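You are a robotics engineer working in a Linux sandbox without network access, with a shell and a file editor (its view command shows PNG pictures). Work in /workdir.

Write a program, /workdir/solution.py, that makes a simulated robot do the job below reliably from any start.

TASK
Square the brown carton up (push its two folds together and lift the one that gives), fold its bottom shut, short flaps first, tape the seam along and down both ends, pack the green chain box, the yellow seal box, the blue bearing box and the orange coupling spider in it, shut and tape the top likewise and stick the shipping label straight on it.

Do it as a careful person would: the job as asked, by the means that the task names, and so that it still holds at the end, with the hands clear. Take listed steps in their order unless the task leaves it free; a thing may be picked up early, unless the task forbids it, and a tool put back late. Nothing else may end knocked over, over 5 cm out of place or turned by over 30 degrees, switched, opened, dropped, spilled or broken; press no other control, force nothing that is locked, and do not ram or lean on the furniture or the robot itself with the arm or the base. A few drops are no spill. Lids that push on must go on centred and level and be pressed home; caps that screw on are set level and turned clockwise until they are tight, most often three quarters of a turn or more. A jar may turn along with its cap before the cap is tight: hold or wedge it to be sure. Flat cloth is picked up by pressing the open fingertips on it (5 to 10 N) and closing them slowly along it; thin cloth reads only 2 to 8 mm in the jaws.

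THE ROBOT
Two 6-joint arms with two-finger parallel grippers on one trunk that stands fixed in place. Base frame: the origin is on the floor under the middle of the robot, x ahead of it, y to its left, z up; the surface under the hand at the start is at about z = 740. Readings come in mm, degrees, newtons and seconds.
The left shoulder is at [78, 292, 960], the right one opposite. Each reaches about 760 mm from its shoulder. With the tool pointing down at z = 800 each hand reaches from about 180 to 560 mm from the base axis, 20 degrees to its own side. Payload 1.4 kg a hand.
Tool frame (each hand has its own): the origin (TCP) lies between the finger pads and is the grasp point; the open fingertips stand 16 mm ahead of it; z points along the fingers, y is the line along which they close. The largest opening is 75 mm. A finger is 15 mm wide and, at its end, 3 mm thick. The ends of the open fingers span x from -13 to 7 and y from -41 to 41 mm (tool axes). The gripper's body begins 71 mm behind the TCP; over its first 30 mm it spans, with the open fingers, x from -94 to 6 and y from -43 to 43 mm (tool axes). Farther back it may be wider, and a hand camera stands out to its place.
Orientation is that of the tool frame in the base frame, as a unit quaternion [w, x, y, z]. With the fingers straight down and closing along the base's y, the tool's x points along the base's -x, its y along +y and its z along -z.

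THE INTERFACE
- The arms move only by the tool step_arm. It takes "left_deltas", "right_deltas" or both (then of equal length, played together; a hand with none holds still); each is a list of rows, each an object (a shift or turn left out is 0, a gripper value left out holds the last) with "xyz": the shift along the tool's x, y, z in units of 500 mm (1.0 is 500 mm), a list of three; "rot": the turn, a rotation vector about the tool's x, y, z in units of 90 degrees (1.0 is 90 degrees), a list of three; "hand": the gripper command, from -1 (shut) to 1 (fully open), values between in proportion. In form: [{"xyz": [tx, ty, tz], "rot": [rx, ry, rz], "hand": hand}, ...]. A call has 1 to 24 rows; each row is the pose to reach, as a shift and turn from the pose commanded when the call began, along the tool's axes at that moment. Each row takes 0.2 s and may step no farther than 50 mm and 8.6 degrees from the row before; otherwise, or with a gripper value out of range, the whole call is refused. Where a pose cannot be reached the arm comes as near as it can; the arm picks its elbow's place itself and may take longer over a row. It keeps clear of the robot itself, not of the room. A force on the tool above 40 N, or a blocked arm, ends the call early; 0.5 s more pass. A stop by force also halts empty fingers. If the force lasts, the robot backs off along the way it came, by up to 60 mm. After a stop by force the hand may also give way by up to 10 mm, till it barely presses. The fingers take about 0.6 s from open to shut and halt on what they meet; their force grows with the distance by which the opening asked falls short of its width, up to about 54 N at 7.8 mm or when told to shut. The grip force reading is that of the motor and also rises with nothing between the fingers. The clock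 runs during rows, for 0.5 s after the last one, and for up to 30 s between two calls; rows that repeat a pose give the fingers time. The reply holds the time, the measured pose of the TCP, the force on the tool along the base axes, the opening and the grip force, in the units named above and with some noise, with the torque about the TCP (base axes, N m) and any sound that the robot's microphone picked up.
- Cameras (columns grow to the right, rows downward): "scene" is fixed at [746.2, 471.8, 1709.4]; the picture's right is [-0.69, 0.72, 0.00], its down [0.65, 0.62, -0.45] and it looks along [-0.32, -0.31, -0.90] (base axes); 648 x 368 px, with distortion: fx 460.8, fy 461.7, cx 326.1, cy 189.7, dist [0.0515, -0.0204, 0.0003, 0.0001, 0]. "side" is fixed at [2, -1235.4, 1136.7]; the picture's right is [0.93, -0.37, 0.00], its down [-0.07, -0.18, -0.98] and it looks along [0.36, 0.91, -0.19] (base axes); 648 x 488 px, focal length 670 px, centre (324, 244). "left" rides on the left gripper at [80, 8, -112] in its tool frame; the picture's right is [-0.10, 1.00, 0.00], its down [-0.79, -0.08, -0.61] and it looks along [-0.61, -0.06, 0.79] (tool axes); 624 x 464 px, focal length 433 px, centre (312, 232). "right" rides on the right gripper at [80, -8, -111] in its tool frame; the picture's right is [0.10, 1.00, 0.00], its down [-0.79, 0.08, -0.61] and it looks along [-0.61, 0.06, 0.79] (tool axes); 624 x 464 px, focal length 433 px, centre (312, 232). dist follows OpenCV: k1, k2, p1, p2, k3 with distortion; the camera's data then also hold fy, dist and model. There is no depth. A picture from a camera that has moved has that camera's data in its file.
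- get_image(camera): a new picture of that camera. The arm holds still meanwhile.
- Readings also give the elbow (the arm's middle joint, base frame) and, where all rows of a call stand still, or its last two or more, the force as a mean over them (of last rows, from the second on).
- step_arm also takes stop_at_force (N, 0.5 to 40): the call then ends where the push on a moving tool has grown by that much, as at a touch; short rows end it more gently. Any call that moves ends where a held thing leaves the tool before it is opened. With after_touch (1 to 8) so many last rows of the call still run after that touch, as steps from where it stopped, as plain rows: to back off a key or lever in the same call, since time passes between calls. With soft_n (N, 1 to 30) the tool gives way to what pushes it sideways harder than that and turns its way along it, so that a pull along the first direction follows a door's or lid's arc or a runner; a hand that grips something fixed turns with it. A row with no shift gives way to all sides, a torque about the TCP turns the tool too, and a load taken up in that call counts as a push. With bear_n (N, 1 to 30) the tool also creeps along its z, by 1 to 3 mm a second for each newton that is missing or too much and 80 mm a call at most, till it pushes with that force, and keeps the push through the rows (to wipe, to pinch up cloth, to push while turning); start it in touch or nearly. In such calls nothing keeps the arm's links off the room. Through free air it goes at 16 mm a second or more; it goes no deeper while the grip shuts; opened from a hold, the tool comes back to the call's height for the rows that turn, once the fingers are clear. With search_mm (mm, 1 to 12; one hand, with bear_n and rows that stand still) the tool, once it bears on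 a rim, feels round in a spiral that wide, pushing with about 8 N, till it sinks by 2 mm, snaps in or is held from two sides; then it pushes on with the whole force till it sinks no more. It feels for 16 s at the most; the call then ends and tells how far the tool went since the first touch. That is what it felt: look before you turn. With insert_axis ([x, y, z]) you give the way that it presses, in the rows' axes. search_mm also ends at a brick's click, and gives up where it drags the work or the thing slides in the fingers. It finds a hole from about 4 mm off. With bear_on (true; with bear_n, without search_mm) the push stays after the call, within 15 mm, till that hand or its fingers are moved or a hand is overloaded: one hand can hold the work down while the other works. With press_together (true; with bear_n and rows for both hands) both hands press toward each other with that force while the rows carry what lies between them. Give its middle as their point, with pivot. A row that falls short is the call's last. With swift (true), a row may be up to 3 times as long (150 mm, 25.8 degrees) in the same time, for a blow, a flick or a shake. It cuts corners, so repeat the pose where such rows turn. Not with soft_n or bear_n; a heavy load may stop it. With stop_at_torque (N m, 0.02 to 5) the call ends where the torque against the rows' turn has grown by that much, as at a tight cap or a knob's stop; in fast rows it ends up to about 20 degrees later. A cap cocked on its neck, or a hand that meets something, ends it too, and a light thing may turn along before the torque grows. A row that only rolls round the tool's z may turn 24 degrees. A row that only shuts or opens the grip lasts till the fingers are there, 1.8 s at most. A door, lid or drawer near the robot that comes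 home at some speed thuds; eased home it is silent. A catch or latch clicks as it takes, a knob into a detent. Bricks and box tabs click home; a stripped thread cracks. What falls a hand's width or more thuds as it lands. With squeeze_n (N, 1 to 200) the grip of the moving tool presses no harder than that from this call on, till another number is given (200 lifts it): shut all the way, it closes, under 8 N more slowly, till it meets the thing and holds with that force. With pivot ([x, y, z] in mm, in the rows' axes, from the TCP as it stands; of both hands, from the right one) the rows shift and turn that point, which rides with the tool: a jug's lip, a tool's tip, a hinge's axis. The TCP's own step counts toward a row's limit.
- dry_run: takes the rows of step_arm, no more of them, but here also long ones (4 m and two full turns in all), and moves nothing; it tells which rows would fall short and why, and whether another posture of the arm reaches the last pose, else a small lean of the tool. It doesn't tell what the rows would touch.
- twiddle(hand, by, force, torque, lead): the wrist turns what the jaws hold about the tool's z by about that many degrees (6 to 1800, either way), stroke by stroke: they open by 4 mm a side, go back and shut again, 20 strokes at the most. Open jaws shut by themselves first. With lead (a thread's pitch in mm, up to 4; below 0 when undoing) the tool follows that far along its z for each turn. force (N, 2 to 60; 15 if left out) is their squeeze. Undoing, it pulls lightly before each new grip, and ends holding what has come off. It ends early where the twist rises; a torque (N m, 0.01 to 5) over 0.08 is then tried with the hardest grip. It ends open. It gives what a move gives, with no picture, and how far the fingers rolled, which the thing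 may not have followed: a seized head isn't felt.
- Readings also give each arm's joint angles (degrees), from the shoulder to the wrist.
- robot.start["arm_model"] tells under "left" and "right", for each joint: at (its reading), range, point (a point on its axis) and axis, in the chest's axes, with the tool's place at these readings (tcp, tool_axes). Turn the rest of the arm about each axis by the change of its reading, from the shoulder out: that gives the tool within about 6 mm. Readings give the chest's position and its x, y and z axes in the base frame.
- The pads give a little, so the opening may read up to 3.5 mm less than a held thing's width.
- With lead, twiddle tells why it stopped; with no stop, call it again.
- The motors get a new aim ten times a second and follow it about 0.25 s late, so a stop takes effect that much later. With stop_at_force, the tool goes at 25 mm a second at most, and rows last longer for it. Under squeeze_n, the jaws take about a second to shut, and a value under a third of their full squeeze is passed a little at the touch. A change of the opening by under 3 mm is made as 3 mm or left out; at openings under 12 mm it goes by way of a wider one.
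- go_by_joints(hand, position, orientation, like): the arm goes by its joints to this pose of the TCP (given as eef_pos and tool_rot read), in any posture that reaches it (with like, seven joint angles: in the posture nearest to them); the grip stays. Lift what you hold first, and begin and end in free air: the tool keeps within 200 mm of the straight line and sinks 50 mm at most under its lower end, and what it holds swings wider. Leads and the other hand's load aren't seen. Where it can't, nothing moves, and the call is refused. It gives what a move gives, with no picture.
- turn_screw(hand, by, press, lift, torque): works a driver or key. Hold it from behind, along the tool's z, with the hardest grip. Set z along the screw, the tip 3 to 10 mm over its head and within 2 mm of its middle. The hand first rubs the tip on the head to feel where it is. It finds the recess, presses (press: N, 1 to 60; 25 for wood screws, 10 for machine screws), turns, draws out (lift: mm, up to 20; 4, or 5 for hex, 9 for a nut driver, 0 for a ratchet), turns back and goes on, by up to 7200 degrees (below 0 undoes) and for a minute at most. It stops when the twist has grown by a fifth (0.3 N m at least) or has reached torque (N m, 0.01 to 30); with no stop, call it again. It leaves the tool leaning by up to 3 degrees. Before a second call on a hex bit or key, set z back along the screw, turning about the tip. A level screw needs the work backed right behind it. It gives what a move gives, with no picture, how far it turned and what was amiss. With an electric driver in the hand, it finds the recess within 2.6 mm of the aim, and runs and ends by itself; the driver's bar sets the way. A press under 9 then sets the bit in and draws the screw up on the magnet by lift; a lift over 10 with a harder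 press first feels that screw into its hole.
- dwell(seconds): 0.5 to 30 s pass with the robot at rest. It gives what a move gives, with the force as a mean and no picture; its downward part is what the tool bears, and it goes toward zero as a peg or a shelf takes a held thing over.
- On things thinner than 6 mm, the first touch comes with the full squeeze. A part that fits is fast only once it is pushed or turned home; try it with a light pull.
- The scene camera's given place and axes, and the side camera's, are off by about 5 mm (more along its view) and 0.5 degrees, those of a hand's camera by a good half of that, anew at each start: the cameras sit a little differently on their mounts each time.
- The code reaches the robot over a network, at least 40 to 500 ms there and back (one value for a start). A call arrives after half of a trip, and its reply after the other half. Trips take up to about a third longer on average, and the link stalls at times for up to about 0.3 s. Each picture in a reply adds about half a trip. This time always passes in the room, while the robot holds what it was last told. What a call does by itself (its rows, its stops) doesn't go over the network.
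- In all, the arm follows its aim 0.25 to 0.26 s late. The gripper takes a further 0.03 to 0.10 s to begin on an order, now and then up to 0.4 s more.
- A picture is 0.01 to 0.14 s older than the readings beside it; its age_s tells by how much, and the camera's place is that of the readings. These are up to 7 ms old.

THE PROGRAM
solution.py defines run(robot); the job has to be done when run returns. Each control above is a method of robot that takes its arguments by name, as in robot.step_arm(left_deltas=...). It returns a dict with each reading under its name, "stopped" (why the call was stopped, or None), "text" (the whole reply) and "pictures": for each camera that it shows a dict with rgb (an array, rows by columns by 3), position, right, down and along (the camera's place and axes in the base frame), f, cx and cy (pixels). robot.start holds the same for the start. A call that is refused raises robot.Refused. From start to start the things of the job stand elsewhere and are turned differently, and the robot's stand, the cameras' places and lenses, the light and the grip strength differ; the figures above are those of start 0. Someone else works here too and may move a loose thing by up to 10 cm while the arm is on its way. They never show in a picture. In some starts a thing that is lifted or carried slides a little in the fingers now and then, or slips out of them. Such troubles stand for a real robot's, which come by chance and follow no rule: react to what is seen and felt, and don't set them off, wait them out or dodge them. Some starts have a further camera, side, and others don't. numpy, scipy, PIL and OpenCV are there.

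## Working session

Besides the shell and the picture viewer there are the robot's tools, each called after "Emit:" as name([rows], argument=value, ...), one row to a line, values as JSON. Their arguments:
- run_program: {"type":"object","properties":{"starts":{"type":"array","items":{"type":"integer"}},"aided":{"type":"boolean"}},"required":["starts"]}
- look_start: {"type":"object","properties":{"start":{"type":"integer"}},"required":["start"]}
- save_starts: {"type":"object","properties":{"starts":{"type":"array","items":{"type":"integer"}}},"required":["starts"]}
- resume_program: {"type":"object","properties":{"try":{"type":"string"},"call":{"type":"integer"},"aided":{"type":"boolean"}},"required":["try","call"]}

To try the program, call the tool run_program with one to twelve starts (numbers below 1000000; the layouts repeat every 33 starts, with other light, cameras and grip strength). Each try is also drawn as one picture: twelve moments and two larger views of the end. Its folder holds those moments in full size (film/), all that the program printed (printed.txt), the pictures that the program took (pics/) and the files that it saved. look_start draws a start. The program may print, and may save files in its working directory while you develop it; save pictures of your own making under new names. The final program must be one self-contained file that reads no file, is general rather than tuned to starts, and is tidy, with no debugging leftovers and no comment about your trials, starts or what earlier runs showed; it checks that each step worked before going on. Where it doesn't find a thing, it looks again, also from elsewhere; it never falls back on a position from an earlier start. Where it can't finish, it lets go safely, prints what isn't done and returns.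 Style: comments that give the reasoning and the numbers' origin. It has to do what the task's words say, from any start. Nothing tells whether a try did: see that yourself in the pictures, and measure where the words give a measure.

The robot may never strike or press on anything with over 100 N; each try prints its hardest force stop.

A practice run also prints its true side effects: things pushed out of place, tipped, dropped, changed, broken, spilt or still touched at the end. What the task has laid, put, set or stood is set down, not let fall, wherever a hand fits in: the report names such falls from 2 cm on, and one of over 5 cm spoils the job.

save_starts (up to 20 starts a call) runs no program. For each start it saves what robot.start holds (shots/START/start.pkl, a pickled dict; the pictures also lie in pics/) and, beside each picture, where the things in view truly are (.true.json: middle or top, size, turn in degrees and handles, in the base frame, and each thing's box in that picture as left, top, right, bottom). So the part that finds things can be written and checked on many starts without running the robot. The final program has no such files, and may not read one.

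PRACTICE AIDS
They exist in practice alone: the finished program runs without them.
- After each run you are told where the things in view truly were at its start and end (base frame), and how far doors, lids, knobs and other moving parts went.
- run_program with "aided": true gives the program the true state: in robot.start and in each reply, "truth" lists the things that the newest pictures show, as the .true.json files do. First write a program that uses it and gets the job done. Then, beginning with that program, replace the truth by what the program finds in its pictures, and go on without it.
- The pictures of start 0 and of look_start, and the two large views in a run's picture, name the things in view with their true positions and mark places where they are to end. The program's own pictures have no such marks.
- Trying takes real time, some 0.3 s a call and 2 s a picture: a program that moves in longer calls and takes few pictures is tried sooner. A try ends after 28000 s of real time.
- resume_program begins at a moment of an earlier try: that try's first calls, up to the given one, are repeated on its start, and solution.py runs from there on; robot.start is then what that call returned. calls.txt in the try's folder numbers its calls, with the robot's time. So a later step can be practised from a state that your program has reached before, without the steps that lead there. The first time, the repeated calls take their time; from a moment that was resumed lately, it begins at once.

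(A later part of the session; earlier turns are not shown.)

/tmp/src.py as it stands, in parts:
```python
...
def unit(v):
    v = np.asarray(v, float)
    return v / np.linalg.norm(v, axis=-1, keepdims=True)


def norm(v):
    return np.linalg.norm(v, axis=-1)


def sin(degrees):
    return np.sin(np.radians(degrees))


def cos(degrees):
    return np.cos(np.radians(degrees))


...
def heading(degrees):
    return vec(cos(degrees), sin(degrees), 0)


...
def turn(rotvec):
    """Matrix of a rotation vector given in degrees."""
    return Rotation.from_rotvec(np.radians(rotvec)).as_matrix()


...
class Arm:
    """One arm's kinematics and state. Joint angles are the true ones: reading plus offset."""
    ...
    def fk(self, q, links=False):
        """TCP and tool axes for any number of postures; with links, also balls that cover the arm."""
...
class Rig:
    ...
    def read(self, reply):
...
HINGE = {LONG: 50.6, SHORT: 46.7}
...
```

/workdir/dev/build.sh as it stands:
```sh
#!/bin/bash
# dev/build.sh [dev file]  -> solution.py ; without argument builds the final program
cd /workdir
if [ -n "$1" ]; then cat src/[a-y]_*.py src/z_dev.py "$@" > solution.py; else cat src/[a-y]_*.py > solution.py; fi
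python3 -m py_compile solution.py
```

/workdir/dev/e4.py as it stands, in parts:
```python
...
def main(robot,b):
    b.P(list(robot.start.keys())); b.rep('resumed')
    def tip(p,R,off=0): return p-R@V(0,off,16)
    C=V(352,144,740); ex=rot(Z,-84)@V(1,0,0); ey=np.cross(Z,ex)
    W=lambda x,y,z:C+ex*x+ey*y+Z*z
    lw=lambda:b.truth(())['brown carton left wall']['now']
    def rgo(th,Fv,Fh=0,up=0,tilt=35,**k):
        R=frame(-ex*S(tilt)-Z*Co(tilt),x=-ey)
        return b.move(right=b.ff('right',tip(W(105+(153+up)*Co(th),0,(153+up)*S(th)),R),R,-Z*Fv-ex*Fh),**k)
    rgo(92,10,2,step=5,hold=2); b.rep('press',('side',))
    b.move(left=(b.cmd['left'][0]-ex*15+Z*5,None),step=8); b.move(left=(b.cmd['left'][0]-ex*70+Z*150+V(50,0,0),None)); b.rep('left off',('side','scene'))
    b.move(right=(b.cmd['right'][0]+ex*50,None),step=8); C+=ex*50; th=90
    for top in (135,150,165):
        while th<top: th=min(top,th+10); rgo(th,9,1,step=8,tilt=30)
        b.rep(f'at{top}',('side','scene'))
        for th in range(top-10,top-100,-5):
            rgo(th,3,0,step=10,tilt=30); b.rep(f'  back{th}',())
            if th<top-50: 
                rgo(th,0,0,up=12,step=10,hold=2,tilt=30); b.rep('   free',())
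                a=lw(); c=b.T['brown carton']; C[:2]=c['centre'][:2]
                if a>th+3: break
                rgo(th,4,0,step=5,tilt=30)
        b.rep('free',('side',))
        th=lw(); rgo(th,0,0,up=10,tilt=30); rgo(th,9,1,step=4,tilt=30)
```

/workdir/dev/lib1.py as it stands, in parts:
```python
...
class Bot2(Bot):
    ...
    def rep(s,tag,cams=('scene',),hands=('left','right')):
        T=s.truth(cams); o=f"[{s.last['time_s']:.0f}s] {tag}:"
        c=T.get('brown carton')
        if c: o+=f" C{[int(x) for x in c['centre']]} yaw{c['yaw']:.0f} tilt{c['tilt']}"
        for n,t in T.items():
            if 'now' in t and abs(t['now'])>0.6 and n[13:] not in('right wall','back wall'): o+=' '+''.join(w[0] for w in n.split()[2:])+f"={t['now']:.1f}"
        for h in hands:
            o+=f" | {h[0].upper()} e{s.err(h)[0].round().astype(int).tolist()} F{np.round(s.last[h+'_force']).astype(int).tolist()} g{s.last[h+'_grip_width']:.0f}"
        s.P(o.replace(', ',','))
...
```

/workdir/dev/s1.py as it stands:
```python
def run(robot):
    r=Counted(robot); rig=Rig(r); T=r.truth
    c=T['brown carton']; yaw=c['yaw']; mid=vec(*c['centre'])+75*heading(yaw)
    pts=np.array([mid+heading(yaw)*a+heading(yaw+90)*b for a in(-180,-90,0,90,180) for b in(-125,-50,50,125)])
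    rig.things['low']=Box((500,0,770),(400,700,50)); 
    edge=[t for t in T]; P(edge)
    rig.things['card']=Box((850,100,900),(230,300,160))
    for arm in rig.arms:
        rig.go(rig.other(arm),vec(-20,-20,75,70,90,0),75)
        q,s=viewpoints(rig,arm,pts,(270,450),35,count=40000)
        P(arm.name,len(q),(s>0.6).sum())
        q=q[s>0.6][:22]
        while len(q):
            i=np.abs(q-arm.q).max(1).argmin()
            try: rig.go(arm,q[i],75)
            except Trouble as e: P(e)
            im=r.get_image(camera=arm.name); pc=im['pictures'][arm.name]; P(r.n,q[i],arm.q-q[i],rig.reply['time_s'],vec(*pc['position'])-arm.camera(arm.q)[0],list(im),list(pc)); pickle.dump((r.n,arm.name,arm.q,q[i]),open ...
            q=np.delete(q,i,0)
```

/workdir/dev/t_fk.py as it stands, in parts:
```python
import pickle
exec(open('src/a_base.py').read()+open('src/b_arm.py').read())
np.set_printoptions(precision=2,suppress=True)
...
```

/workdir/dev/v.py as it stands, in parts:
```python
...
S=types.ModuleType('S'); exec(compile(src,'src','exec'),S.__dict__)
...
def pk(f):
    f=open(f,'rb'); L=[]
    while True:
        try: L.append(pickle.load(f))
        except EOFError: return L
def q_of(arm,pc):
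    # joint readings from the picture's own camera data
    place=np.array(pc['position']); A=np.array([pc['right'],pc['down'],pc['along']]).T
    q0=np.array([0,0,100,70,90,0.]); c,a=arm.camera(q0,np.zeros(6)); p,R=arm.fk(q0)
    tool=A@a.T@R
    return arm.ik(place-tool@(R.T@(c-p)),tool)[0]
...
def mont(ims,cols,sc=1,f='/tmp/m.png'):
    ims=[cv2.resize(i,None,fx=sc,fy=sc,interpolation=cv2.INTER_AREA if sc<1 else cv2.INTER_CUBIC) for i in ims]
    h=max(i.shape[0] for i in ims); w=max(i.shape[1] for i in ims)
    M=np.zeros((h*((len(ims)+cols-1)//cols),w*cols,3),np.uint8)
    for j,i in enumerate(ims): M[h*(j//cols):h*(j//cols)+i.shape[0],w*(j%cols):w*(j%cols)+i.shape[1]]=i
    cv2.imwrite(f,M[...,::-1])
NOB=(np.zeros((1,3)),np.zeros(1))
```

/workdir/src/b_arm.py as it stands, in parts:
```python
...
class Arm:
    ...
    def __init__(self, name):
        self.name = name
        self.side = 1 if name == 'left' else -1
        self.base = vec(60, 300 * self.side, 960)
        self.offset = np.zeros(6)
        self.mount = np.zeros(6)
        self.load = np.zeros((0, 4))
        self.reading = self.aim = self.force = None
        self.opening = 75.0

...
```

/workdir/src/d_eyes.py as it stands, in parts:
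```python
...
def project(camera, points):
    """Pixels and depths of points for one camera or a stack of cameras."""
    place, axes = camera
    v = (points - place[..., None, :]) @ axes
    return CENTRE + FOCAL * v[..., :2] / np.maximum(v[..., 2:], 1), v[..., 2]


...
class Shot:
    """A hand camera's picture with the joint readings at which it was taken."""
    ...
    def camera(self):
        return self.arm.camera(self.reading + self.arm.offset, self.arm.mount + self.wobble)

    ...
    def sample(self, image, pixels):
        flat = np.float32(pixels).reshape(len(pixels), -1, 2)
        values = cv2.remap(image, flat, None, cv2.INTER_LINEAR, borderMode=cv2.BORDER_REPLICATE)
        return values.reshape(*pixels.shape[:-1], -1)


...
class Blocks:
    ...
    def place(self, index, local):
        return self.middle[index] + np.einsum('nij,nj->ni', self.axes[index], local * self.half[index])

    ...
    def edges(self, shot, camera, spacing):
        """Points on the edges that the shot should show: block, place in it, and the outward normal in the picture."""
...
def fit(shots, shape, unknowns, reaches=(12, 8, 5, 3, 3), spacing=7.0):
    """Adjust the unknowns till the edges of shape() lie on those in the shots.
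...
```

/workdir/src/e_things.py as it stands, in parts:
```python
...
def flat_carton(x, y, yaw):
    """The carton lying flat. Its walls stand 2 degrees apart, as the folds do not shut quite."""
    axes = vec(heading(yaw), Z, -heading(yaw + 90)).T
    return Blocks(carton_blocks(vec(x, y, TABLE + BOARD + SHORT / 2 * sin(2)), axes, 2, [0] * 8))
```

View /tmp/m.png

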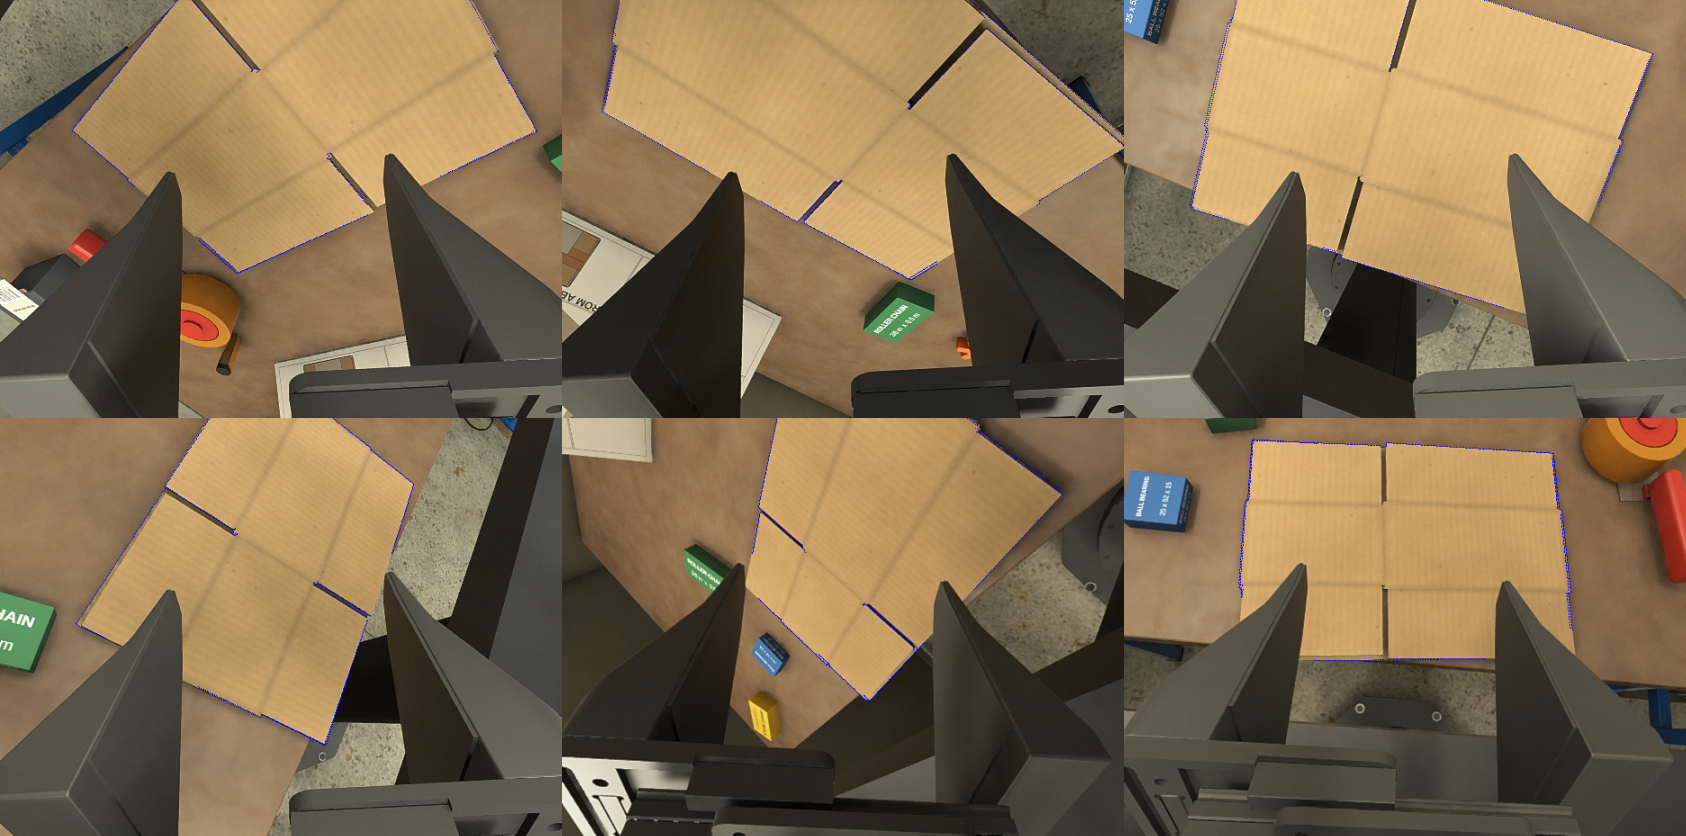

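```bash
cd /workdir/dev && cat > c2.py <<'EOF'
from v import *
import time
def load(st):
    d=f'/workdir/runs/034_start{st}/'
    L=pk(d+'shots.pkl'); Q=pk(d+'q.pkl')
    arms={n:S.Arm(n) for n in('left','right')}
    T={t['name']:t for l in L for t in l[2]['truth']}; c=T['brown carton']; yaw=c['yaw']; m=np.array(c['centre'])+75*S.heading(yaw)
    shots=[]
    for (n,cam,r),qq in zip(L,Q):
        pc=r['pictures'][cam]; s=S.Shot(arms[cam],q_of(arms[cam],pc),pc['rgb'],NOB); s.cmd=qq[3]; shots.append(s)
    return arms,shots,np.array([m[0],m[1],yaw]),T
if __name__=='__main__':
  out={}
  for st in (1,6,14):
    arms,shots,pose,T=load(st); p0=pose.copy()
    geo=np.array([S.HINGE[210],S.HINGE[150],S.FLAP,S.SLOT,0,0.])
    def shape():
        S.HINGE[210],S.HINGE[150],S.FLAP,S.SLOT=geo[:4]
        B=S.flat_carton(*pose); B.half[:4,0]+=geo[4]; B.middle[:,2]+=geo[5]; return B
    U=[(a.offset,2.) for a in arms.values()]+[(a.mount,np.array([3,3,3,.4,.4,.4])) for a in arms.values()]
    t=time.time()
    g=S.fit(shots,shape,U+[(pose,np.array([1,1,.4]))],reaches=(45,30,20,12,8,5,4))
    g2=S.fit(shots,shape,U+[(pose,np.array([1,1,.4])),(geo,np.array([1,1,1,1,1,0]))],reaches=(5,4,3))
    print(st,round(g,2),round(g2,2),round(time.time()-t),pose-p0,geo)
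    for a in arms.values(): print(np.round(a.offset,2).tolist(),np.round(a.mount,2).tolist())
    B=shape(); G=[]
    for s in shots: G.append(S.fit([s],lambda:B,[(s.wobble,np.array([15,15,15,5,5,5.]))],reaches=(10,6,4,3,3)))
    W=np.array([s.wobble for s in shots]); print('wobble rms',np.round(W.std(0),2).tolist(),'share',np.round(np.percentile(G,[0,50,100]),2).tolist())
    out[st]=[(s.arm.name,s.reading,s.cmd,s.camera,g) for s,g in zip(shots,G)]
  pickle.dump(out,open('/tmp/c2.pkl','wb'))
EOF
time python3 c2.py
```

```text
1 0.72 0.75 5 [-2.9  3.1 -0.1] [50.9 46.4 74.8  3.   0.5  0. ]
[-0.35, 0.34, 0.14, 0.01, 0.7, -2.35] [0.2, 1.72, 9.66, -0.01, -0.43, 0.03]
[0.76, 0.24, 0.18, -0.7, 1.79, 1.76] [-1.22, 0.6, -1.11, -0.07, -0.04, 0.05]
wobble rms [4.34, 2.96, 1.96, 0.32, 0.62, 0.28] share [0.65, 0.92, 1.0]
6 0.72 0.74 5 [-9.7  2.9  0.3] [50.5 46.6 74.5  3.5 -0.   0. ]
[-0.9, 0.21, 1.34, 2.17, -0.49, -1.19] [-1.51, -0.99, 3.15, -0.3, -0.03, 0.08]
[1.26, 0.24, 0.51, 0.95, 1.78, -2.46] [-1.0, 5.56, 5.46, 0.01, -0.25, -0.31]
wobble rms [2.12, 2.81, 1.81, 0.31, 0.29, 0.26] share [0.78, 0.92, 1.0]
14 0.76 0.77 5 [-1.9 -7.9 -2.1] [50.5 46.4 74.5  3.5  0.   0. ]
[1.08, 0.45, -0.25, -1.55, 0.37, 0.4] [6.14, -1.07, 2.17, 0.16, -0.46, 0.04]
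[-1.24, -0.17, 1.24, 0.49, 0.87, -2.09] [1.16, 1.56, -0.1, -0.09, -0.22, -0.15]
wobble rms [3.52, 2.48, 1.66, 0.33, 0.54, 0.3] share [0.76, 0.92, 0.99]
real	0m22.999s
user	0m25.964s
sys	0m0.384s
```

```bash
cd /workdir/dev && sed -i 's/^HINGE = .*/HINGE = {LONG: 50.5, SHORT: 46.5}/; s/^FLAP, SLOT = .*/FLAP, SLOT = 74.5, 3.5/' ../src/e_things.py && cat > c3.py <<'EOF'
from c2 import *
out={}
for st in (1,6,14):
    arms,shots,pose,T=load(st)
    # better truth from all the panels' middles
    names={'left wall':3,'back wall':2,'right wall':1}
    B=S.flat_carton(*pose)
    obs=[(np.array(t['centre']),int(np.argmin(S.norm(B.middle-np.array(t['centre']))))) for n,t in T.items() if n.startswith('brown') and 'centre' in t]
    pose=S.least_squares(lambda p:np.concatenate([(S.flat_carton(*p).middle[i]-c)[:2] for c,i in obs]),pose).x
    B=S.flat_carton(*pose); print(pose,np.abs([B.middle[i]-c for c,i in obs]).max(0))
    rows=[]
    for s in shots:
        g=S.fit([s],lambda:B,[(s.wobble,np.array([15,15,15,5,5,5.]))],reaches=(45,35,25,16,10,6,4))
        g=S.fit([s],lambda:B,[(s.wobble,np.array([15,15,15,5,5,5.]))],reaches=(4,3,3),spacing=3)
        i,l,n=B.edges(s,s.camera,20); pts=B.place(i,l)
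        rows.append((s.arm.name,s.reading,s.cmd,pts,n,S.project(s.camera,pts)[0],g,s.camera))
    out[st]=rows
pickle.dump(out,open('/tmp/c3.pkl','wb'))
EOF
python3 c3.py; cat > c4.py <<'EOF'
from v import *
D=pickle.load(open('/tmp/c3.pkl','rb'))
def torques(arm,q):
    # gravity torque per joint for: hand mass 0.8 at tool(-35,0,-100), forearm/upper arm
    def U(q):
        p,R,L=arm.fk(q,links=True)
        return 9.81e-3*(0.9*(p+R@np.array([-35,0,-100.]))[2]+0.45*L[10][2]+0.45*L[9][2]+1.0*L[7][2]+1.4*L[2][2])
    return np.array([-(U(q+e*.01)-U(q))/np.radians(.01) for e in np.eye(6)])
groups={'off':(6,2),'mount':(6,[3,3,3,.4,.4,.4]),'base':(6,[5,5,5,.5,.5,.01]),'sag':(6,[.1,.1,.1,1,1,1]),'lash':(6,1),'dir':(6,1),'gain':(6,.02),'f':(1,.01),'lag':(6,2)}
def solve(rows,use,show=False):
    arm=S.Arm(rows[0][0]); tq=[torques(arm,r[1]) for r in rows]
    prev=[rows[0][1]]+[r[1] for r in rows[:-1]]
    sp=np.concatenate([np.broadcast_to(groups[u][1],groups[u][0]) for u in use])
    def res(x,prior=True):
        P={k:np.zeros(v[0]) for k,v in groups.items()}; i=0
        for u in use: P[u]=x[i:i+groups[u][0]]; i+=groups[u][0]
        o=[]
        for r,t,pv in zip(rows,tq,prev):
            q=r[1]+P['off']+P['sag']*t+P['lash']*np.tanh(t/0.1)+P['dir']*np.tanh((r[1]-pv)/2)+P['gain']*(r[1]-[40,10,105,60,90,0])+P['lag']*(r[1]-r[2])
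            c,A=arm.camera(q,P['mount']); Rb=S.turn(P['base'][3:]); c=arm.base+P['base'][:3]+Rb@(c-arm.base); A=Rb@A
            uv=S.CENTRE+(S.project((c,A),r[3])[0]-S.CENTRE)*(1+P['f'][0])
            o.append(((uv-r[5])*r[4]).sum(1))
        o=np.concatenate(o)
        if not prior: return o,P
        return np.r_[o*0.25,x/sp]
    x=S.least_squares(res,np.zeros(len(sp)),x_scale=sp).x; o,P=res(x,False)
    if show:
        for u in use: print('      ',u,np.round(P[u],2).tolist())
    return o.std()
if __name__=='__main__':
  for use in (['off'],['off','mount'],['off','mount','base'],['off','mount','sag'],['off','mount','lash'],['off','mount','dir'],['off','mount','gain'],['off','mount','f'],['off','mount','lag'],list(groups)):
    print(use,[round(solve([r for r in D[st] if r[0]==h and r[6]>0.8],use),2) for st in D for h in('left','right')],flush=True)
EOF
time python3 c4.py
```

```text
[359.   69.6 -84.4] [1.4 0.5 0.7]
[463.2 -73.5 -79.1] [1.6 0.5 0.7]
[374.5  -0.3 -96.5] [1.5 0.5 0.7]
['off'] [np.float64(3.67), np.float64(1.89), np.float64(3.82), np.float64(4.14), np.float64(2.87), np.float64(2.39)]
['off', 'mount'] [np.float64(1.37), np.float64(1.25), np.float64(2.33), np.float64(1.67), np.float64(1.45), np.float64(1.79)]
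['off', 'mount', 'base'] [np.float64(0.97), np.float64(1.12), np.float64(1.66), np.float64(1.05), np.float64(1.04), np.float64(0.97)]
['off', 'mount', 'sag'] [np.float64(1.02), np.float64(1.16), np.float64(1.77), np.float64(1.27), np.float64(1.25), np.float64(1.06)]
['off', 'mount', 'lash'] [np.float64(1.21), np.float64(1.1), np.float64(2.15), np.float64(1.46), np.float64(1.3), np.float64(1.05)]
['off', 'mount', 'dir'] [np.float64(1.31), np.float64(1.15), np.float64(1.76), np.float64(1.43), np.float64(1.36), np.float64(1.2)]
['off', 'mount', 'gain'] [np.float64(0.98), np.float64(1.17), np.float64(1.78), np.float64(1.17), np.float64(1.24), np.float64(0.97)]
['off', 'mount', 'f'] [np.float64(1.34), np.float64(1.24), np.float64(2.32), np.float64(1.67), np.float64(1.45), np.float64(1.76)]
['off', 'mount', 'lag'] [np.float64(1.19), np.float64(1.17), np.float64(2.16), np.float64(1.52), np.float64(1.37), np.float64(1.38)]
['off', 'mount', 'base', 'sag', 'lash', 'dir', 'gain', 'f', 'lag'] [np.float64(0.67), np.float64(0.79), np.float64(1.02), np.float64(0.87), np.float64(0.55), np.float64(0.44)]
real	0m24.666s
user	0m43.659s
sys	0m0.108s
```

```bash
cd /workdir/dev && cat > c5.py <<'EOF'
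from c4 import *
for st in D:
    for h in('left','right'):
        print(st,h); print(round(solve([r for r in D[st] if r[0]==h and r[6]>0.8],['off','mount','base','sag','lash','dir'],True),2))
a=S.Arm('left'); print(torques(a,np.array([20,10,100,70,80,0.])),torques(a,np.array([20,10,100,30,50,60.])))
EOF
python3 c5.py; python3 - <<'EOF'
import sys; sys.path.insert(0,'/workdir/dev')
from v import *
ims=[]
for st in (1,6,14,3,8,20):
    for h in('left','right'):
        im=cv2.imread(f'/workdir/shots/{st}/pics/000_{h}.png')[...,::-1]
        ims.append(np.hstack([im[150:250,150:250],im[140:240,385:485]]))
mont(ims,4,2)
EOF
```

```text
1 left
       off [-0.15, 0.15, 0.22, -0.33, 0.6, -2.31]
       mount [-2.82, 1.24, 5.35, -0.08, 0.01, 0.04]
       base [2.32, -3.0, -4.85, -0.05, -0.8, 0.0]
       sag [-0.0, 0.07, 0.04, 0.24, -0.82, -0.02]
       lash [-0.0, 0.04, 0.06, 0.01, 0.19, -0.21]
       dir [-0.14, -0.06, -0.05, -0.05, -0.11, -0.09]
0.69
1 right
       off [0.04, -0.08, -0.14, -0.49, 1.81, 1.58]
       mount [-0.05, 1.01, -0.58, 0.02, -0.21, 0.02]
       base [-2.39, 1.89, -4.11, 0.27, -0.44, 0.0]
       sag [-0.0, 0.06, 0.04, 0.23, -0.39, -0.02]
       lash [0.0, -0.02, -0.04, 0.07, 0.27, -0.17]
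       dir [0.04, -0.03, -0.02, -0.05, -0.02, -0.07]
0.88
6 left
       off [-0.28, 0.2, 0.65, 2.63, -0.51, -0.86]
       mount [-0.7, -0.8, 5.09, -0.21, -0.26, 0.06]
       base [13.14, 1.52, -3.29, -0.16, -0.52, 0.0]
       sag [-0.0, 0.05, -0.04, 0.41, -0.3, 0.02]
       lash [0.0, 0.05, 0.16, 0.13, 0.3, 0.15]
       dir [0.01, -0.25, -0.11, -0.02, -0.04, -0.06]
1.16
6 right
       off [1.01, 0.22, 0.4, 0.85, 1.68, -2.31]
       mount [-0.61, 4.54, 4.24, -0.12, -0.13, -0.27]
       base [9.26, 0.95, 2.4, -0.36, -0.34, 0.0]
       sag [-0.0, 0.03, 0.01, 0.2, -0.12, 0.01]
       lash [0.0, 0.06, 0.1, 0.08, 0.17, 0.02]
       dir [0.01, -0.06, -0.03, -0.02, -0.04, -0.03]
0.92
14 left
       off [0.07, -0.24, 0.54, -2.36, 0.46, 1.07]
       mount [3.71, -0.29, -1.18, 0.39, 0.06, -0.02]
       base [-5.37, -1.23, -1.18, 0.11, -0.88, -0.0]
       sag [0.0, 0.09, 0.03, 0.13, 0.11, 0.01]
       lash [-0.0, -0.06, 0.13, 0.17, 0.1, 0.06]
       dir [-0.02, -0.13, -0.06, -0.04, -0.06, -0.03]
0.62
14 right
       off [-0.11, 0.0, 0.5, 0.59, 0.88, -2.58]
       mount [0.15, 1.0, 1.6, -0.15, -0.0, -0.14]
       base [5.61, 0.82, 0.39, 0.17, -0.14, -0.0]
       sag [0.0, 0.05, 0.01, 0.46, 0.17, 0.01]
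       lash [0.0, 0.0, 0.12, 0.1, 0.14, 0.07]
       dir [0.07, -0.08, -0.03, -0.08, 0.13, -0.03]
0.57
[-0.   7.3  5.7 -0.1  0.1 -0. ] [-0.   8.2  6.6  0.9  0.3 -0.1]
```

View /tmp/m.png

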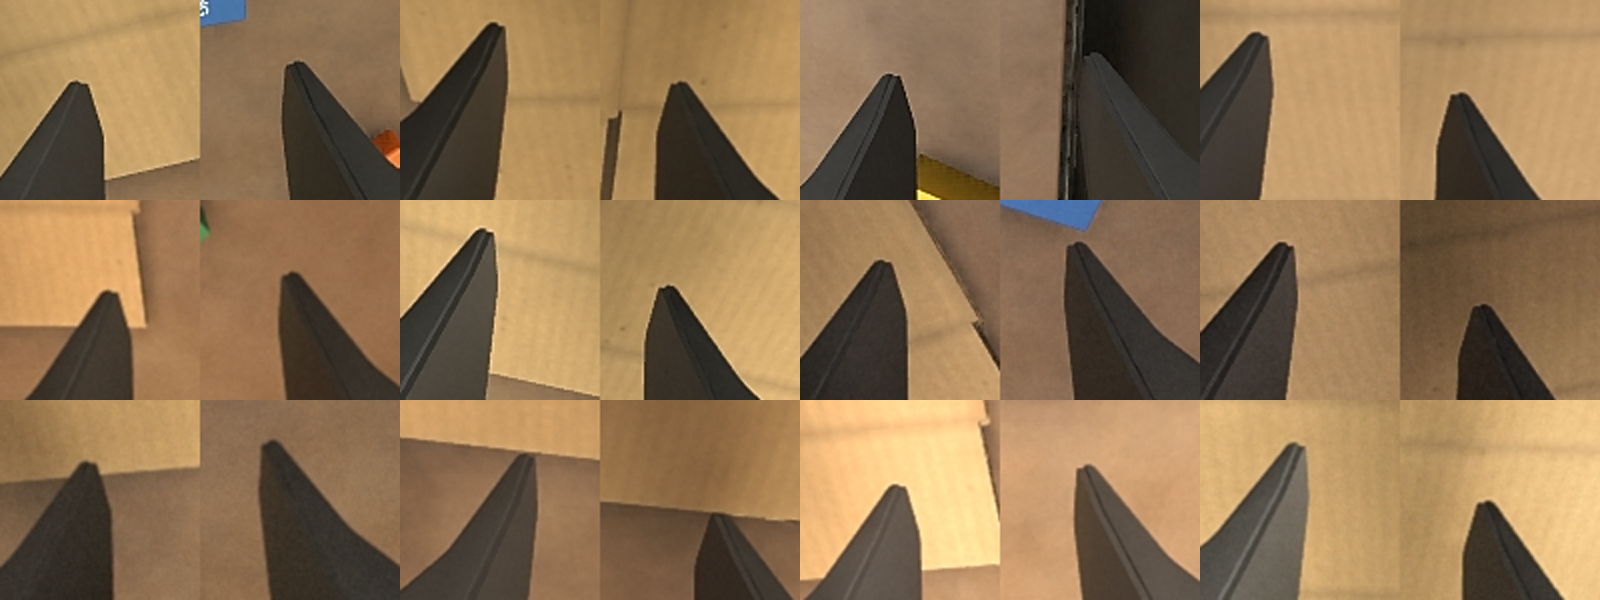

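```bash
cd /workdir/dev && cat > c6.py <<'EOF'
from c2 import *
arms,shots,pose,T=load(1)
L=[s for s in shots if s.arm.name=='left']
im=np.median([s.rgb for s in L],0).astype(np.uint8)
g=np.median([s.tones[...,2] for s in L],0)
# finger = low yellowness
m=(im.astype(int)[...,0]-im[...,2])<42
for (x0,x1) in ((120,230),(395,505)):
    sub=np.uint8(m[150:270,x0:x1]); c=max(cv2.findContours(sub,cv2.RETR_EXTERNAL,cv2.CHAIN_APPROX_NONE)[0],key=len)
    print(cv2.approxPolyDP(c,0.9,True)[:,0]+[x0,150])
a=arms['left']; q=np.array([0,0,100,70,90,0.]); p,R=a.fk(q)
for P_ in ([7,-39,16],[7,39,16],[1,-39,16],[1,39,16],[-5,-39,16],[-5,39,16],[7,-37.5,0],[7,37.5,0]): print(P_,S.project(a.camera(q),(p+R@np.array(P_))[None]))
mont([im[150:270,120:230],im[150:270,395:505]],2,6)
EOF
python3 c6.py
```

```text
[[192 192]
 [186 191]
 [182 195]
 [146 243]
 [134 255]
 [131 256]
 [126 263]
 [125 262]
 [120 267]
 [121 268]
 [120 269]
 [202 269]
 [200 216]]
[[429 173]
 [426 199]
 [434 269]
 [504 269]
 [504 240]
 [492 230]
 [485 226]
 [474 216]
 [437 172]
 [433 171]]
[7, -39, 16] (array([[196.2, 183.2]]), array([148.2]))
[7, 39, 16] (array([[426.6, 162.9]]), array([143.4]))
[1, -39, 16] (array([[200.7, 197.8]]), array([151.8]))
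[1, 39, 16] (array([[425.6, 178.5]]), array([147.1]))
[-5, -39, 16] (array([[204.9, 211.8]]), array([155.5]))
[-5, 39, 16] (array([[424.5, 193.4]]), array([150.7]))
[7, -37.5, 0] (array([[190.1, 209.5]]), array([135.4]))
[7, 37.5, 0] (array([[432.8, 189. ]]), array([130.9]))
```

View /tmp/m.png

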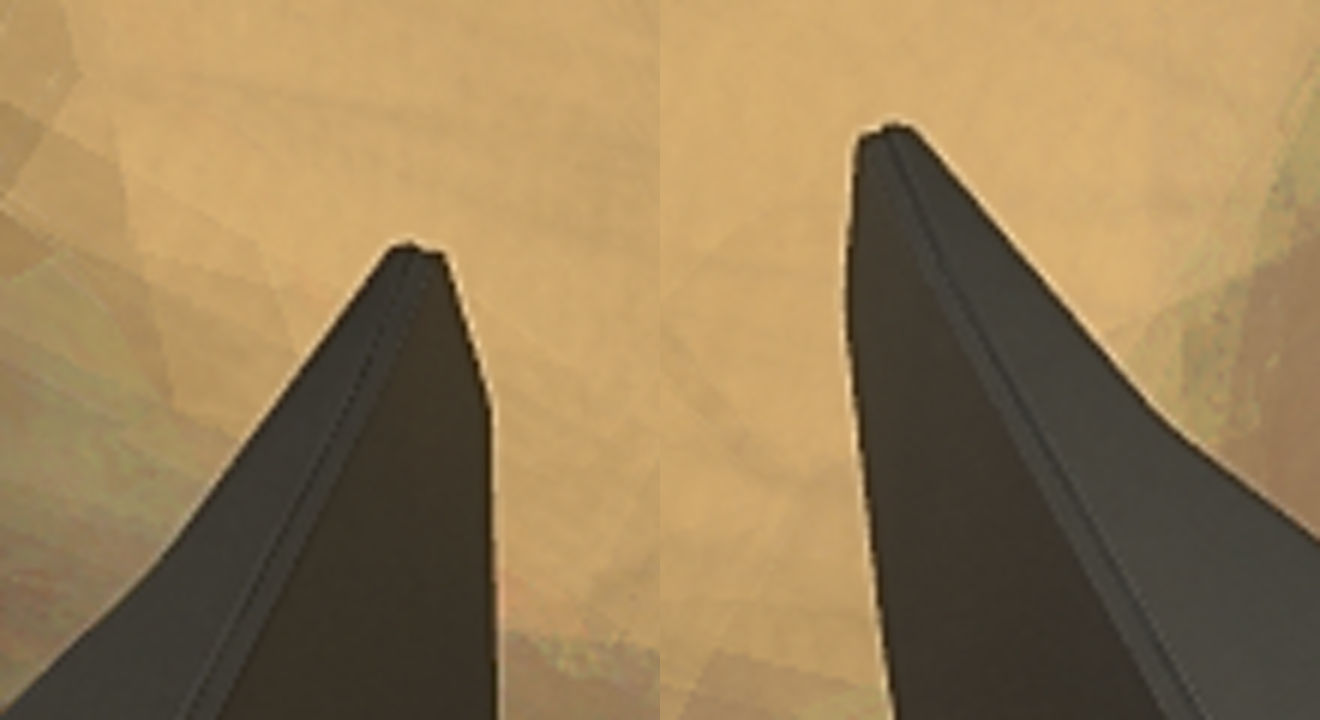

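```bash
cd /workdir && python3 - <<'EOF'
import re
s=open('src/b_arm.py').read()
s=s.replace('''        self.offset = np.zeros(6)
        self.mount = np.zeros(6)
''','''        self.offset = np.zeros(6)
        self.mount = np.zeros(6)
''')
open('src/b_arm.py','w').write(s)
EOF
cat > dev/c7.py <<'EOF'
from v import *
TIP_OUT=[[(-42.7,53),(-4.5,.2),(4.7,1),(12.5,26),(13.3,69)],[(-1.5,70),(-6.3,27.8),(-4.2,1.3),(4.5,-.2),(46,47.8)]]
def tips(arm,shots):
    q=np.array([0,0,100,70,90,0.]); p,R=arm.fk(q); found=[]
    P=np.array([[7,-39*arm.side,16],[7,39*arm.side,16.]])
    nominal=S.project(arm.camera(q,np.zeros(6)),p+P@R.T)[0]
    for nom,out in zip(nominal,TIP_OUT):
        c=np.array(out)*[arm.side,1]
        pts=np.concatenate([np.linspace(a,b,8)[1:-1] for a,b in zip(c,c[1:])]); n=np.repeat(S.unit(np.diff(c,axis=0))@np.array([[0,1],[-1,0]]),6,0)
        sh=np.stack(np.meshgrid(*[np.arange(-26,26.1,.5)]*2),-1).reshape(-1,1,2)+nom
        sc=sum(np.minimum(S.norm(s.sample(s.tones,sh+pts+n)-s.sample(s.tones,sh+pts-n)),1).mean(1) for s in shots)
        found.append(sh[sc.argmax(),0])
    m=S.least_squares(lambda m:(S.project(arm.camera(q,np.r_[m,0,0,0]),p+P@R.T)[0]-found).ravel(),np.zeros(3))
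    return m.x,np.abs(m.fun).max(),np.array(found)-nominal
if __name__=='__main__':
  M={'left':[],'right':[]}
  for st in range(33):
    start=pickle.load(open(f'/workdir/shots/{st}/start.pkl','rb'))
    for h in M:
        a=S.Arm(h); m,r,d=tips(a,[S.Shot(a,None,start['pictures'][h]['rgb'],NOB)]); M[h].append(np.r_[m,r,d.ravel()])
        if st in(1,6,14): print(st,h,m,r)
  for h in M: A=np.array(M[h]); print(h,A.mean(0),A.std(0),A[:,3].max(),np.abs(A).max(0))
EOF
cd dev; python3 c7.py
```

```text
1 left [-1.8  0.3  8. ] 0.6741106778481765
1 right [ 0.9  0.1 -1.8] 0.37851395955564726
6 left [-0.3 -0.4  2.9] 0.3870691374747821
6 right [-0.3  4.7  3.3] 0.17229844428709384
14 left [ 5.3 -1.3  0.2] 0.42448922057647565
14 right [ 2.   1.9 -2. ] 0.03801455228398254
left [ 0.5  0.9  0.4  1.  -2.3  2.4 -2.4  1.8] [2.6 2.1 4.1 2.8 5.6 6.2 7.7 7.6] 16.343434708465253 [ 5.7  6.4 13.5 16.3 16.  13.5 25.5 25. ]
right [ 1.3 -0.1  0.7  0.6 -0.2  4.5  0.1  4.5] [2.  1.8 2.6 0.4 6.2 5.  5.3 5.1] 1.6117181627148227 [ 6.5  5.9  6.8  1.6 18.  15.5 17.  15. ]
```

```bash
cd /workdir/dev && cat > c8.py <<'EOF'
from v import *
from c4 import torques
D=pickle.load(open('/tmp/c3.pkl','rb'))
MT={(1,'left'):[-2.7,.3,8],(1,'right'):[0,.1,-1.8],(6,'left'):[-1.2,-.4,2.9],(6,'right'):[-1.2,4.7,3.3],(14,'left'):[4.4,-1.3,.2],(14,'right'):[1.1,1.9,-2]}
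groups={'off':(6,[1,1,1,2.5,2.5,2.5]),'mount':(6,[.5,.5,.5,.3,.3,.3]),'baseT':(3,5),'tilt':(2,.5),'sag':(6,[.1,.1,.1,1,1,1]),'lash':(6,.2),'dir':(6,.2),'len':(2,3),'tool':(3,3),'gain':(6,.01),'sin':(12,.5)}
def solve(st,h,use,nom=1,show=False):
    rows=[r for r in D[st] if r[0]==h and r[6]>0.8]
    arm=S.Arm(h); tq=[torques(arm,r[1]) for r in rows]
    prev=[rows[0][1]]+[r[1] for r in rows[:-1]]
    sp=np.concatenate([np.broadcast_to(groups[u][1],groups[u][0]) for u in use])
    Q=np.array([r[1] for r in rows]); TQ=np.array(tq); DIR=np.tanh((Q-np.array(prev))/2)
    def res(x,prior=True):
        P={k:np.zeros(v[0]) for k,v in groups.items()}; i=0
        for u in use: P[u]=x[i:i+groups[u][0]]; i+=groups[u][0]
        o=[]; S.UPPER_ARM=264+P['len'][0]; S.FOREARM=252.24+P['len'][1]
        q=Q+P['off']+(P['sag']+nom*np.array([0,.05,.03,.3,.3,0]))*TQ+(P['lash']+nom*np.array([0,0,0,.1,.15,0]))*np.tanh(TQ/0.1)+(P['dir']-nom*np.array([0,.08,.04,.04,.04,.05]))*DIR+P['gain']*(Q-[40,10,105,60,90,0])+P['sin'][:6]*S.sin(Q)+P['sin'][6:]*S.cos(Q)
        m=P['mount'].copy(); lever=np.array([80-6,8*arm.side,-127.5]); m[:3]+=np.array(MT[st,h])+S.turn(m[3:])@lever-lever+P['tool']
        C,AA=arm.camera(q,m); Rb=S.turn(np.r_[P['tilt'],0])
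        for r,c,A in zip(rows,C,AA):
            c=arm.base+P['baseT']+Rb@(c-arm.base); A=Rb@A
            o.append(((S.project((c,A),r[3])[0]-r[5])*r[4]).sum(1))
        o=np.concatenate(o)
        if not prior: return o,P
        return np.r_[o*0.25,x/sp]
    x=S.least_squares(res,np.zeros(len(sp)),x_scale=sp).x; o,P=res(x,False)
    if show: print(st,h,round(o.std(),2),*[f'{u} {np.round(P[u],2).tolist()}' for u in use])
    return float(round(o.std(),2))
B=['off','mount']
for use,nom in ((B,0),(B,1),(B+['baseT'],0),(B+['baseT'],1),(B+['baseT','tilt'],0),(B+['baseT','tilt'],1),(B+['len'],1),(B+['baseT','len'],1),(B+['baseT','tilt','len'],1),(B+['baseT','tilt','tool'],1),(B+['gain'],1),(B+['sin'],1),(B+['sin','baseT','tilt','len'],1)):
    print(use,nom,[solve(st,h,use,nom) for st in D for h in('left','right')],flush=True)
for st in D:
    for h in('left','right'): solve(st,h,B+['baseT','tilt','len'],1,True)
EOF
time python3 c8.py
```

```text
['off', 'mount'] 0 [1.48, 1.26, 2.47, 1.81, 1.47, 1.98]
['off', 'mount'] 1 [1.81, 1.14, 2.4, 2.07, 1.26, 1.96]
['off', 'mount', 'baseT'] 0 [1.14, 1.19, 1.73, 1.09, 1.31, 1.03]
['off', 'mount', 'baseT'] 1 [1.1, 1.09, 1.45, 1.01, 1.01, 0.84]
['off', 'mount', 'baseT', 'tilt'] 0 [0.99, 1.13, 1.66, 1.06, 1.06, 1.0]
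['off', 'mount', 'baseT', 'tilt'] 1 [0.83, 0.94, 1.33, 0.95, 0.69, 0.73]
['off', 'mount', 'len'] 1 [1.5, 1.14, 1.89, 1.6, 1.09, 1.6]
['off', 'mount', 'baseT', 'len'] 1 [1.01, 1.03, 1.41, 0.99, 0.95, 0.78]
['off', 'mount', 'baseT', 'tilt', 'len'] 1 [0.82, 0.92, 1.32, 0.94, 0.69, 0.71]
['off', 'mount', 'baseT', 'tilt', 'tool'] 1 [0.83, 0.93, 1.33, 0.93, 0.69, 0.73]
['off', 'mount', 'gain'] 1 [0.97, 0.98, 1.6, 1.18, 1.06, 0.94]
['off', 'mount', 'sin'] 1 [1.01, 1.0, 1.54, 1.16, 1.01, 0.95]
['off', 'mount', 'sin', 'baseT', 'tilt', 'len'] 1 [0.79, 0.88, 1.23, 0.9, 0.61, 0.63]
1 left 0.82 off [-0.36, 0.62, 0.29, -0.53, 0.63, -2.64] mount [-0.04, 0.49, 0.04, -0.18, 0.1, -0.11] baseT [1.59, -3.39, -2.16] tilt [-0.34, -0.86] len [0.25, -1.28]
1 right 0.92 off [0.11, 0.44, -0.51, -0.33, 1.78, 1.71] mount [0.09, 0.24, 0.01, -0.07, -0.19, -0.05] baseT [-1.47, 2.71, -4.66] tilt [0.4, -0.67] len [-1.03, -1.27]
6 left 1.32 off [-0.19, 0.07, 0.4, 3.07, -0.51, -0.85] mount [-0.01, 0.09, 0.17, -0.17, -0.13, -0.02] baseT [14.71, 0.34, -7.84] tilt [-0.22, -0.78] len [0.51, -0.63]
6 right 0.94 off [0.89, 0.23, 0.38, 0.89, 1.67, -2.6] mount [0.17, 0.36, 0.15, -0.12, -0.03, -0.14] baseT [9.83, 1.9, 1.6] tilt [-0.2, -0.48] len [-0.46, -0.62]
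14 left 0.69 off [-0.03, 0.37, 0.18, -2.17, 0.42, 0.99] mount [-0.23, -0.01, -0.06, 0.31, 0.01, -0.01] baseT [-6.15, -1.08, -0.15] tilt [0.03, -0.93] len [-0.58, -0.82]
14 right 0.71 off [-0.07, 0.25, 0.42, 0.94, 0.92, -2.65] mount [-0.21, -0.03, 0.09, -0.02, -0.17, -0.03] baseT [8.6, 3.38, -3.78] tilt [0.39, -0.44] len [0.37, -1.38]
real	0m7.675s
user	0m15.010s
sys	0m0.072s
```

```bash
cd /workdir
cat dev/cam.py; python3 - <<'EOF'
import sys; sys.path.insert(0,'/workdir/dev')
from v import *
import json
ims=[]
for st in range(33):
    start=pickle.load(open(f'/workdir/shots/{st}/start.pkl','rb')); pc=start['pictures']['scene']
    xs=np.arange(950,100,-4.); ys=np.arange(720,-720,-4.)
    P=np.stack(np.broadcast_arrays(xs[:,None],ys[None],740.),-1)
    A=np.array([pc['right'],pc['down'],pc['along']]); v=(P-pc['position'])@A.T
    K=np.array([[pc['f'],0,pc['cx']],[0,pc.get('fy',pc['f']),pc['cy']],[0,0,1]])
    try: uv=cv2.projectPoints(v.reshape(-1,3),np.zeros(3),np.zeros(3),K,np.array(pc.get('dist',[0]*5),float)[:5])[0].reshape(*P.shape[:2],2)
    except Exception as e: print(st,e); continue
    im=cv2.remap(pc['rgb'],np.float32(uv),None,cv2.INTER_LINEAR).copy()
    for x in (300,500,700): cv2.line(im,(0,int((950-x)/4)),(8,int((950-x)/4)),(255,255,255),1)
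    cv2.line(im,(180,200),(180,212),(255,255,255),1)
    cv2.putText(im,str(st),(3,16),0,0.6,(0,255,255),2); ims.append(im)
mont(ims,5,1)
EOF
```

```text
import json,numpy as np,cv2
from PIL import Image
def load(f):
    f=f.replace('.png','').replace('.json','')
    c=json.load(open(f+'.json')); c={k:(np.array(v) if isinstance(v,list) else v) for k,v in c.items()}
    c['rgb']=np.array(Image.open(f+'.png').convert('RGB')); return c
def proj(c,P):
    d=np.asarray(P,float)-c['position']; z=d@c['along']; x=d@c['right']/z; y=d@c['down']/z
    if 'dist' in c:
        k1,k2,p1,p2,k3=c['dist']; r=x*x+y*y; g=1+k1*r+k2*r*r+k3*r**3
        x,y=x*g+2*p1*x*y+p2*(r+2*x*x),y*g+p1*(r+2*y*y)+2*p2*x*y
    return np.stack([c['cx']+c['f']*x,c['cy']+c.get('fy',c['f'])*y],-1)
def ray(c,u,v):
    return c['along']+c['right']*(u-c['cx'])/c['f']+c['down']*(v-c['cy'])/c.get('fy',c['f'])
def atz(c,u,v,z):
    r=ray(c,u,v); return c['position']+r*(z-c['position'][2])/r[2]
def ortho(c,z,x0,x1,y0,y1,s=2,grid=50):
    X,Y=np.meshgrid(np.arange(x0,x1,1/s),np.arange(y1,y0,-1/s))
    uv=proj(c,np.stack([X,Y,X*0+z],-1)).astype(np.float32)
    im=cv2.remap(c['rgb'],uv[...,0]-.5,uv[...,1]-.5,cv2.INTER_CUBIC)
    if grid:
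        for x in range(-(-x0//grid)*grid,x1,grid): im[::4,int((x-x0)*s)]=(0,255,255); cv2.putText(im,str(x),(int((x-x0)*s)+2,10),0,.35,(255,255,0))
        for y in range(y0//grid*grid+grid,y1+1,grid): im[int((y1-y)*s),::4]=(0,255,255); cv2.putText(im,str(y),(2,int((y1-y)*s)+10),0,.35,(255,255,0))
    return im
```

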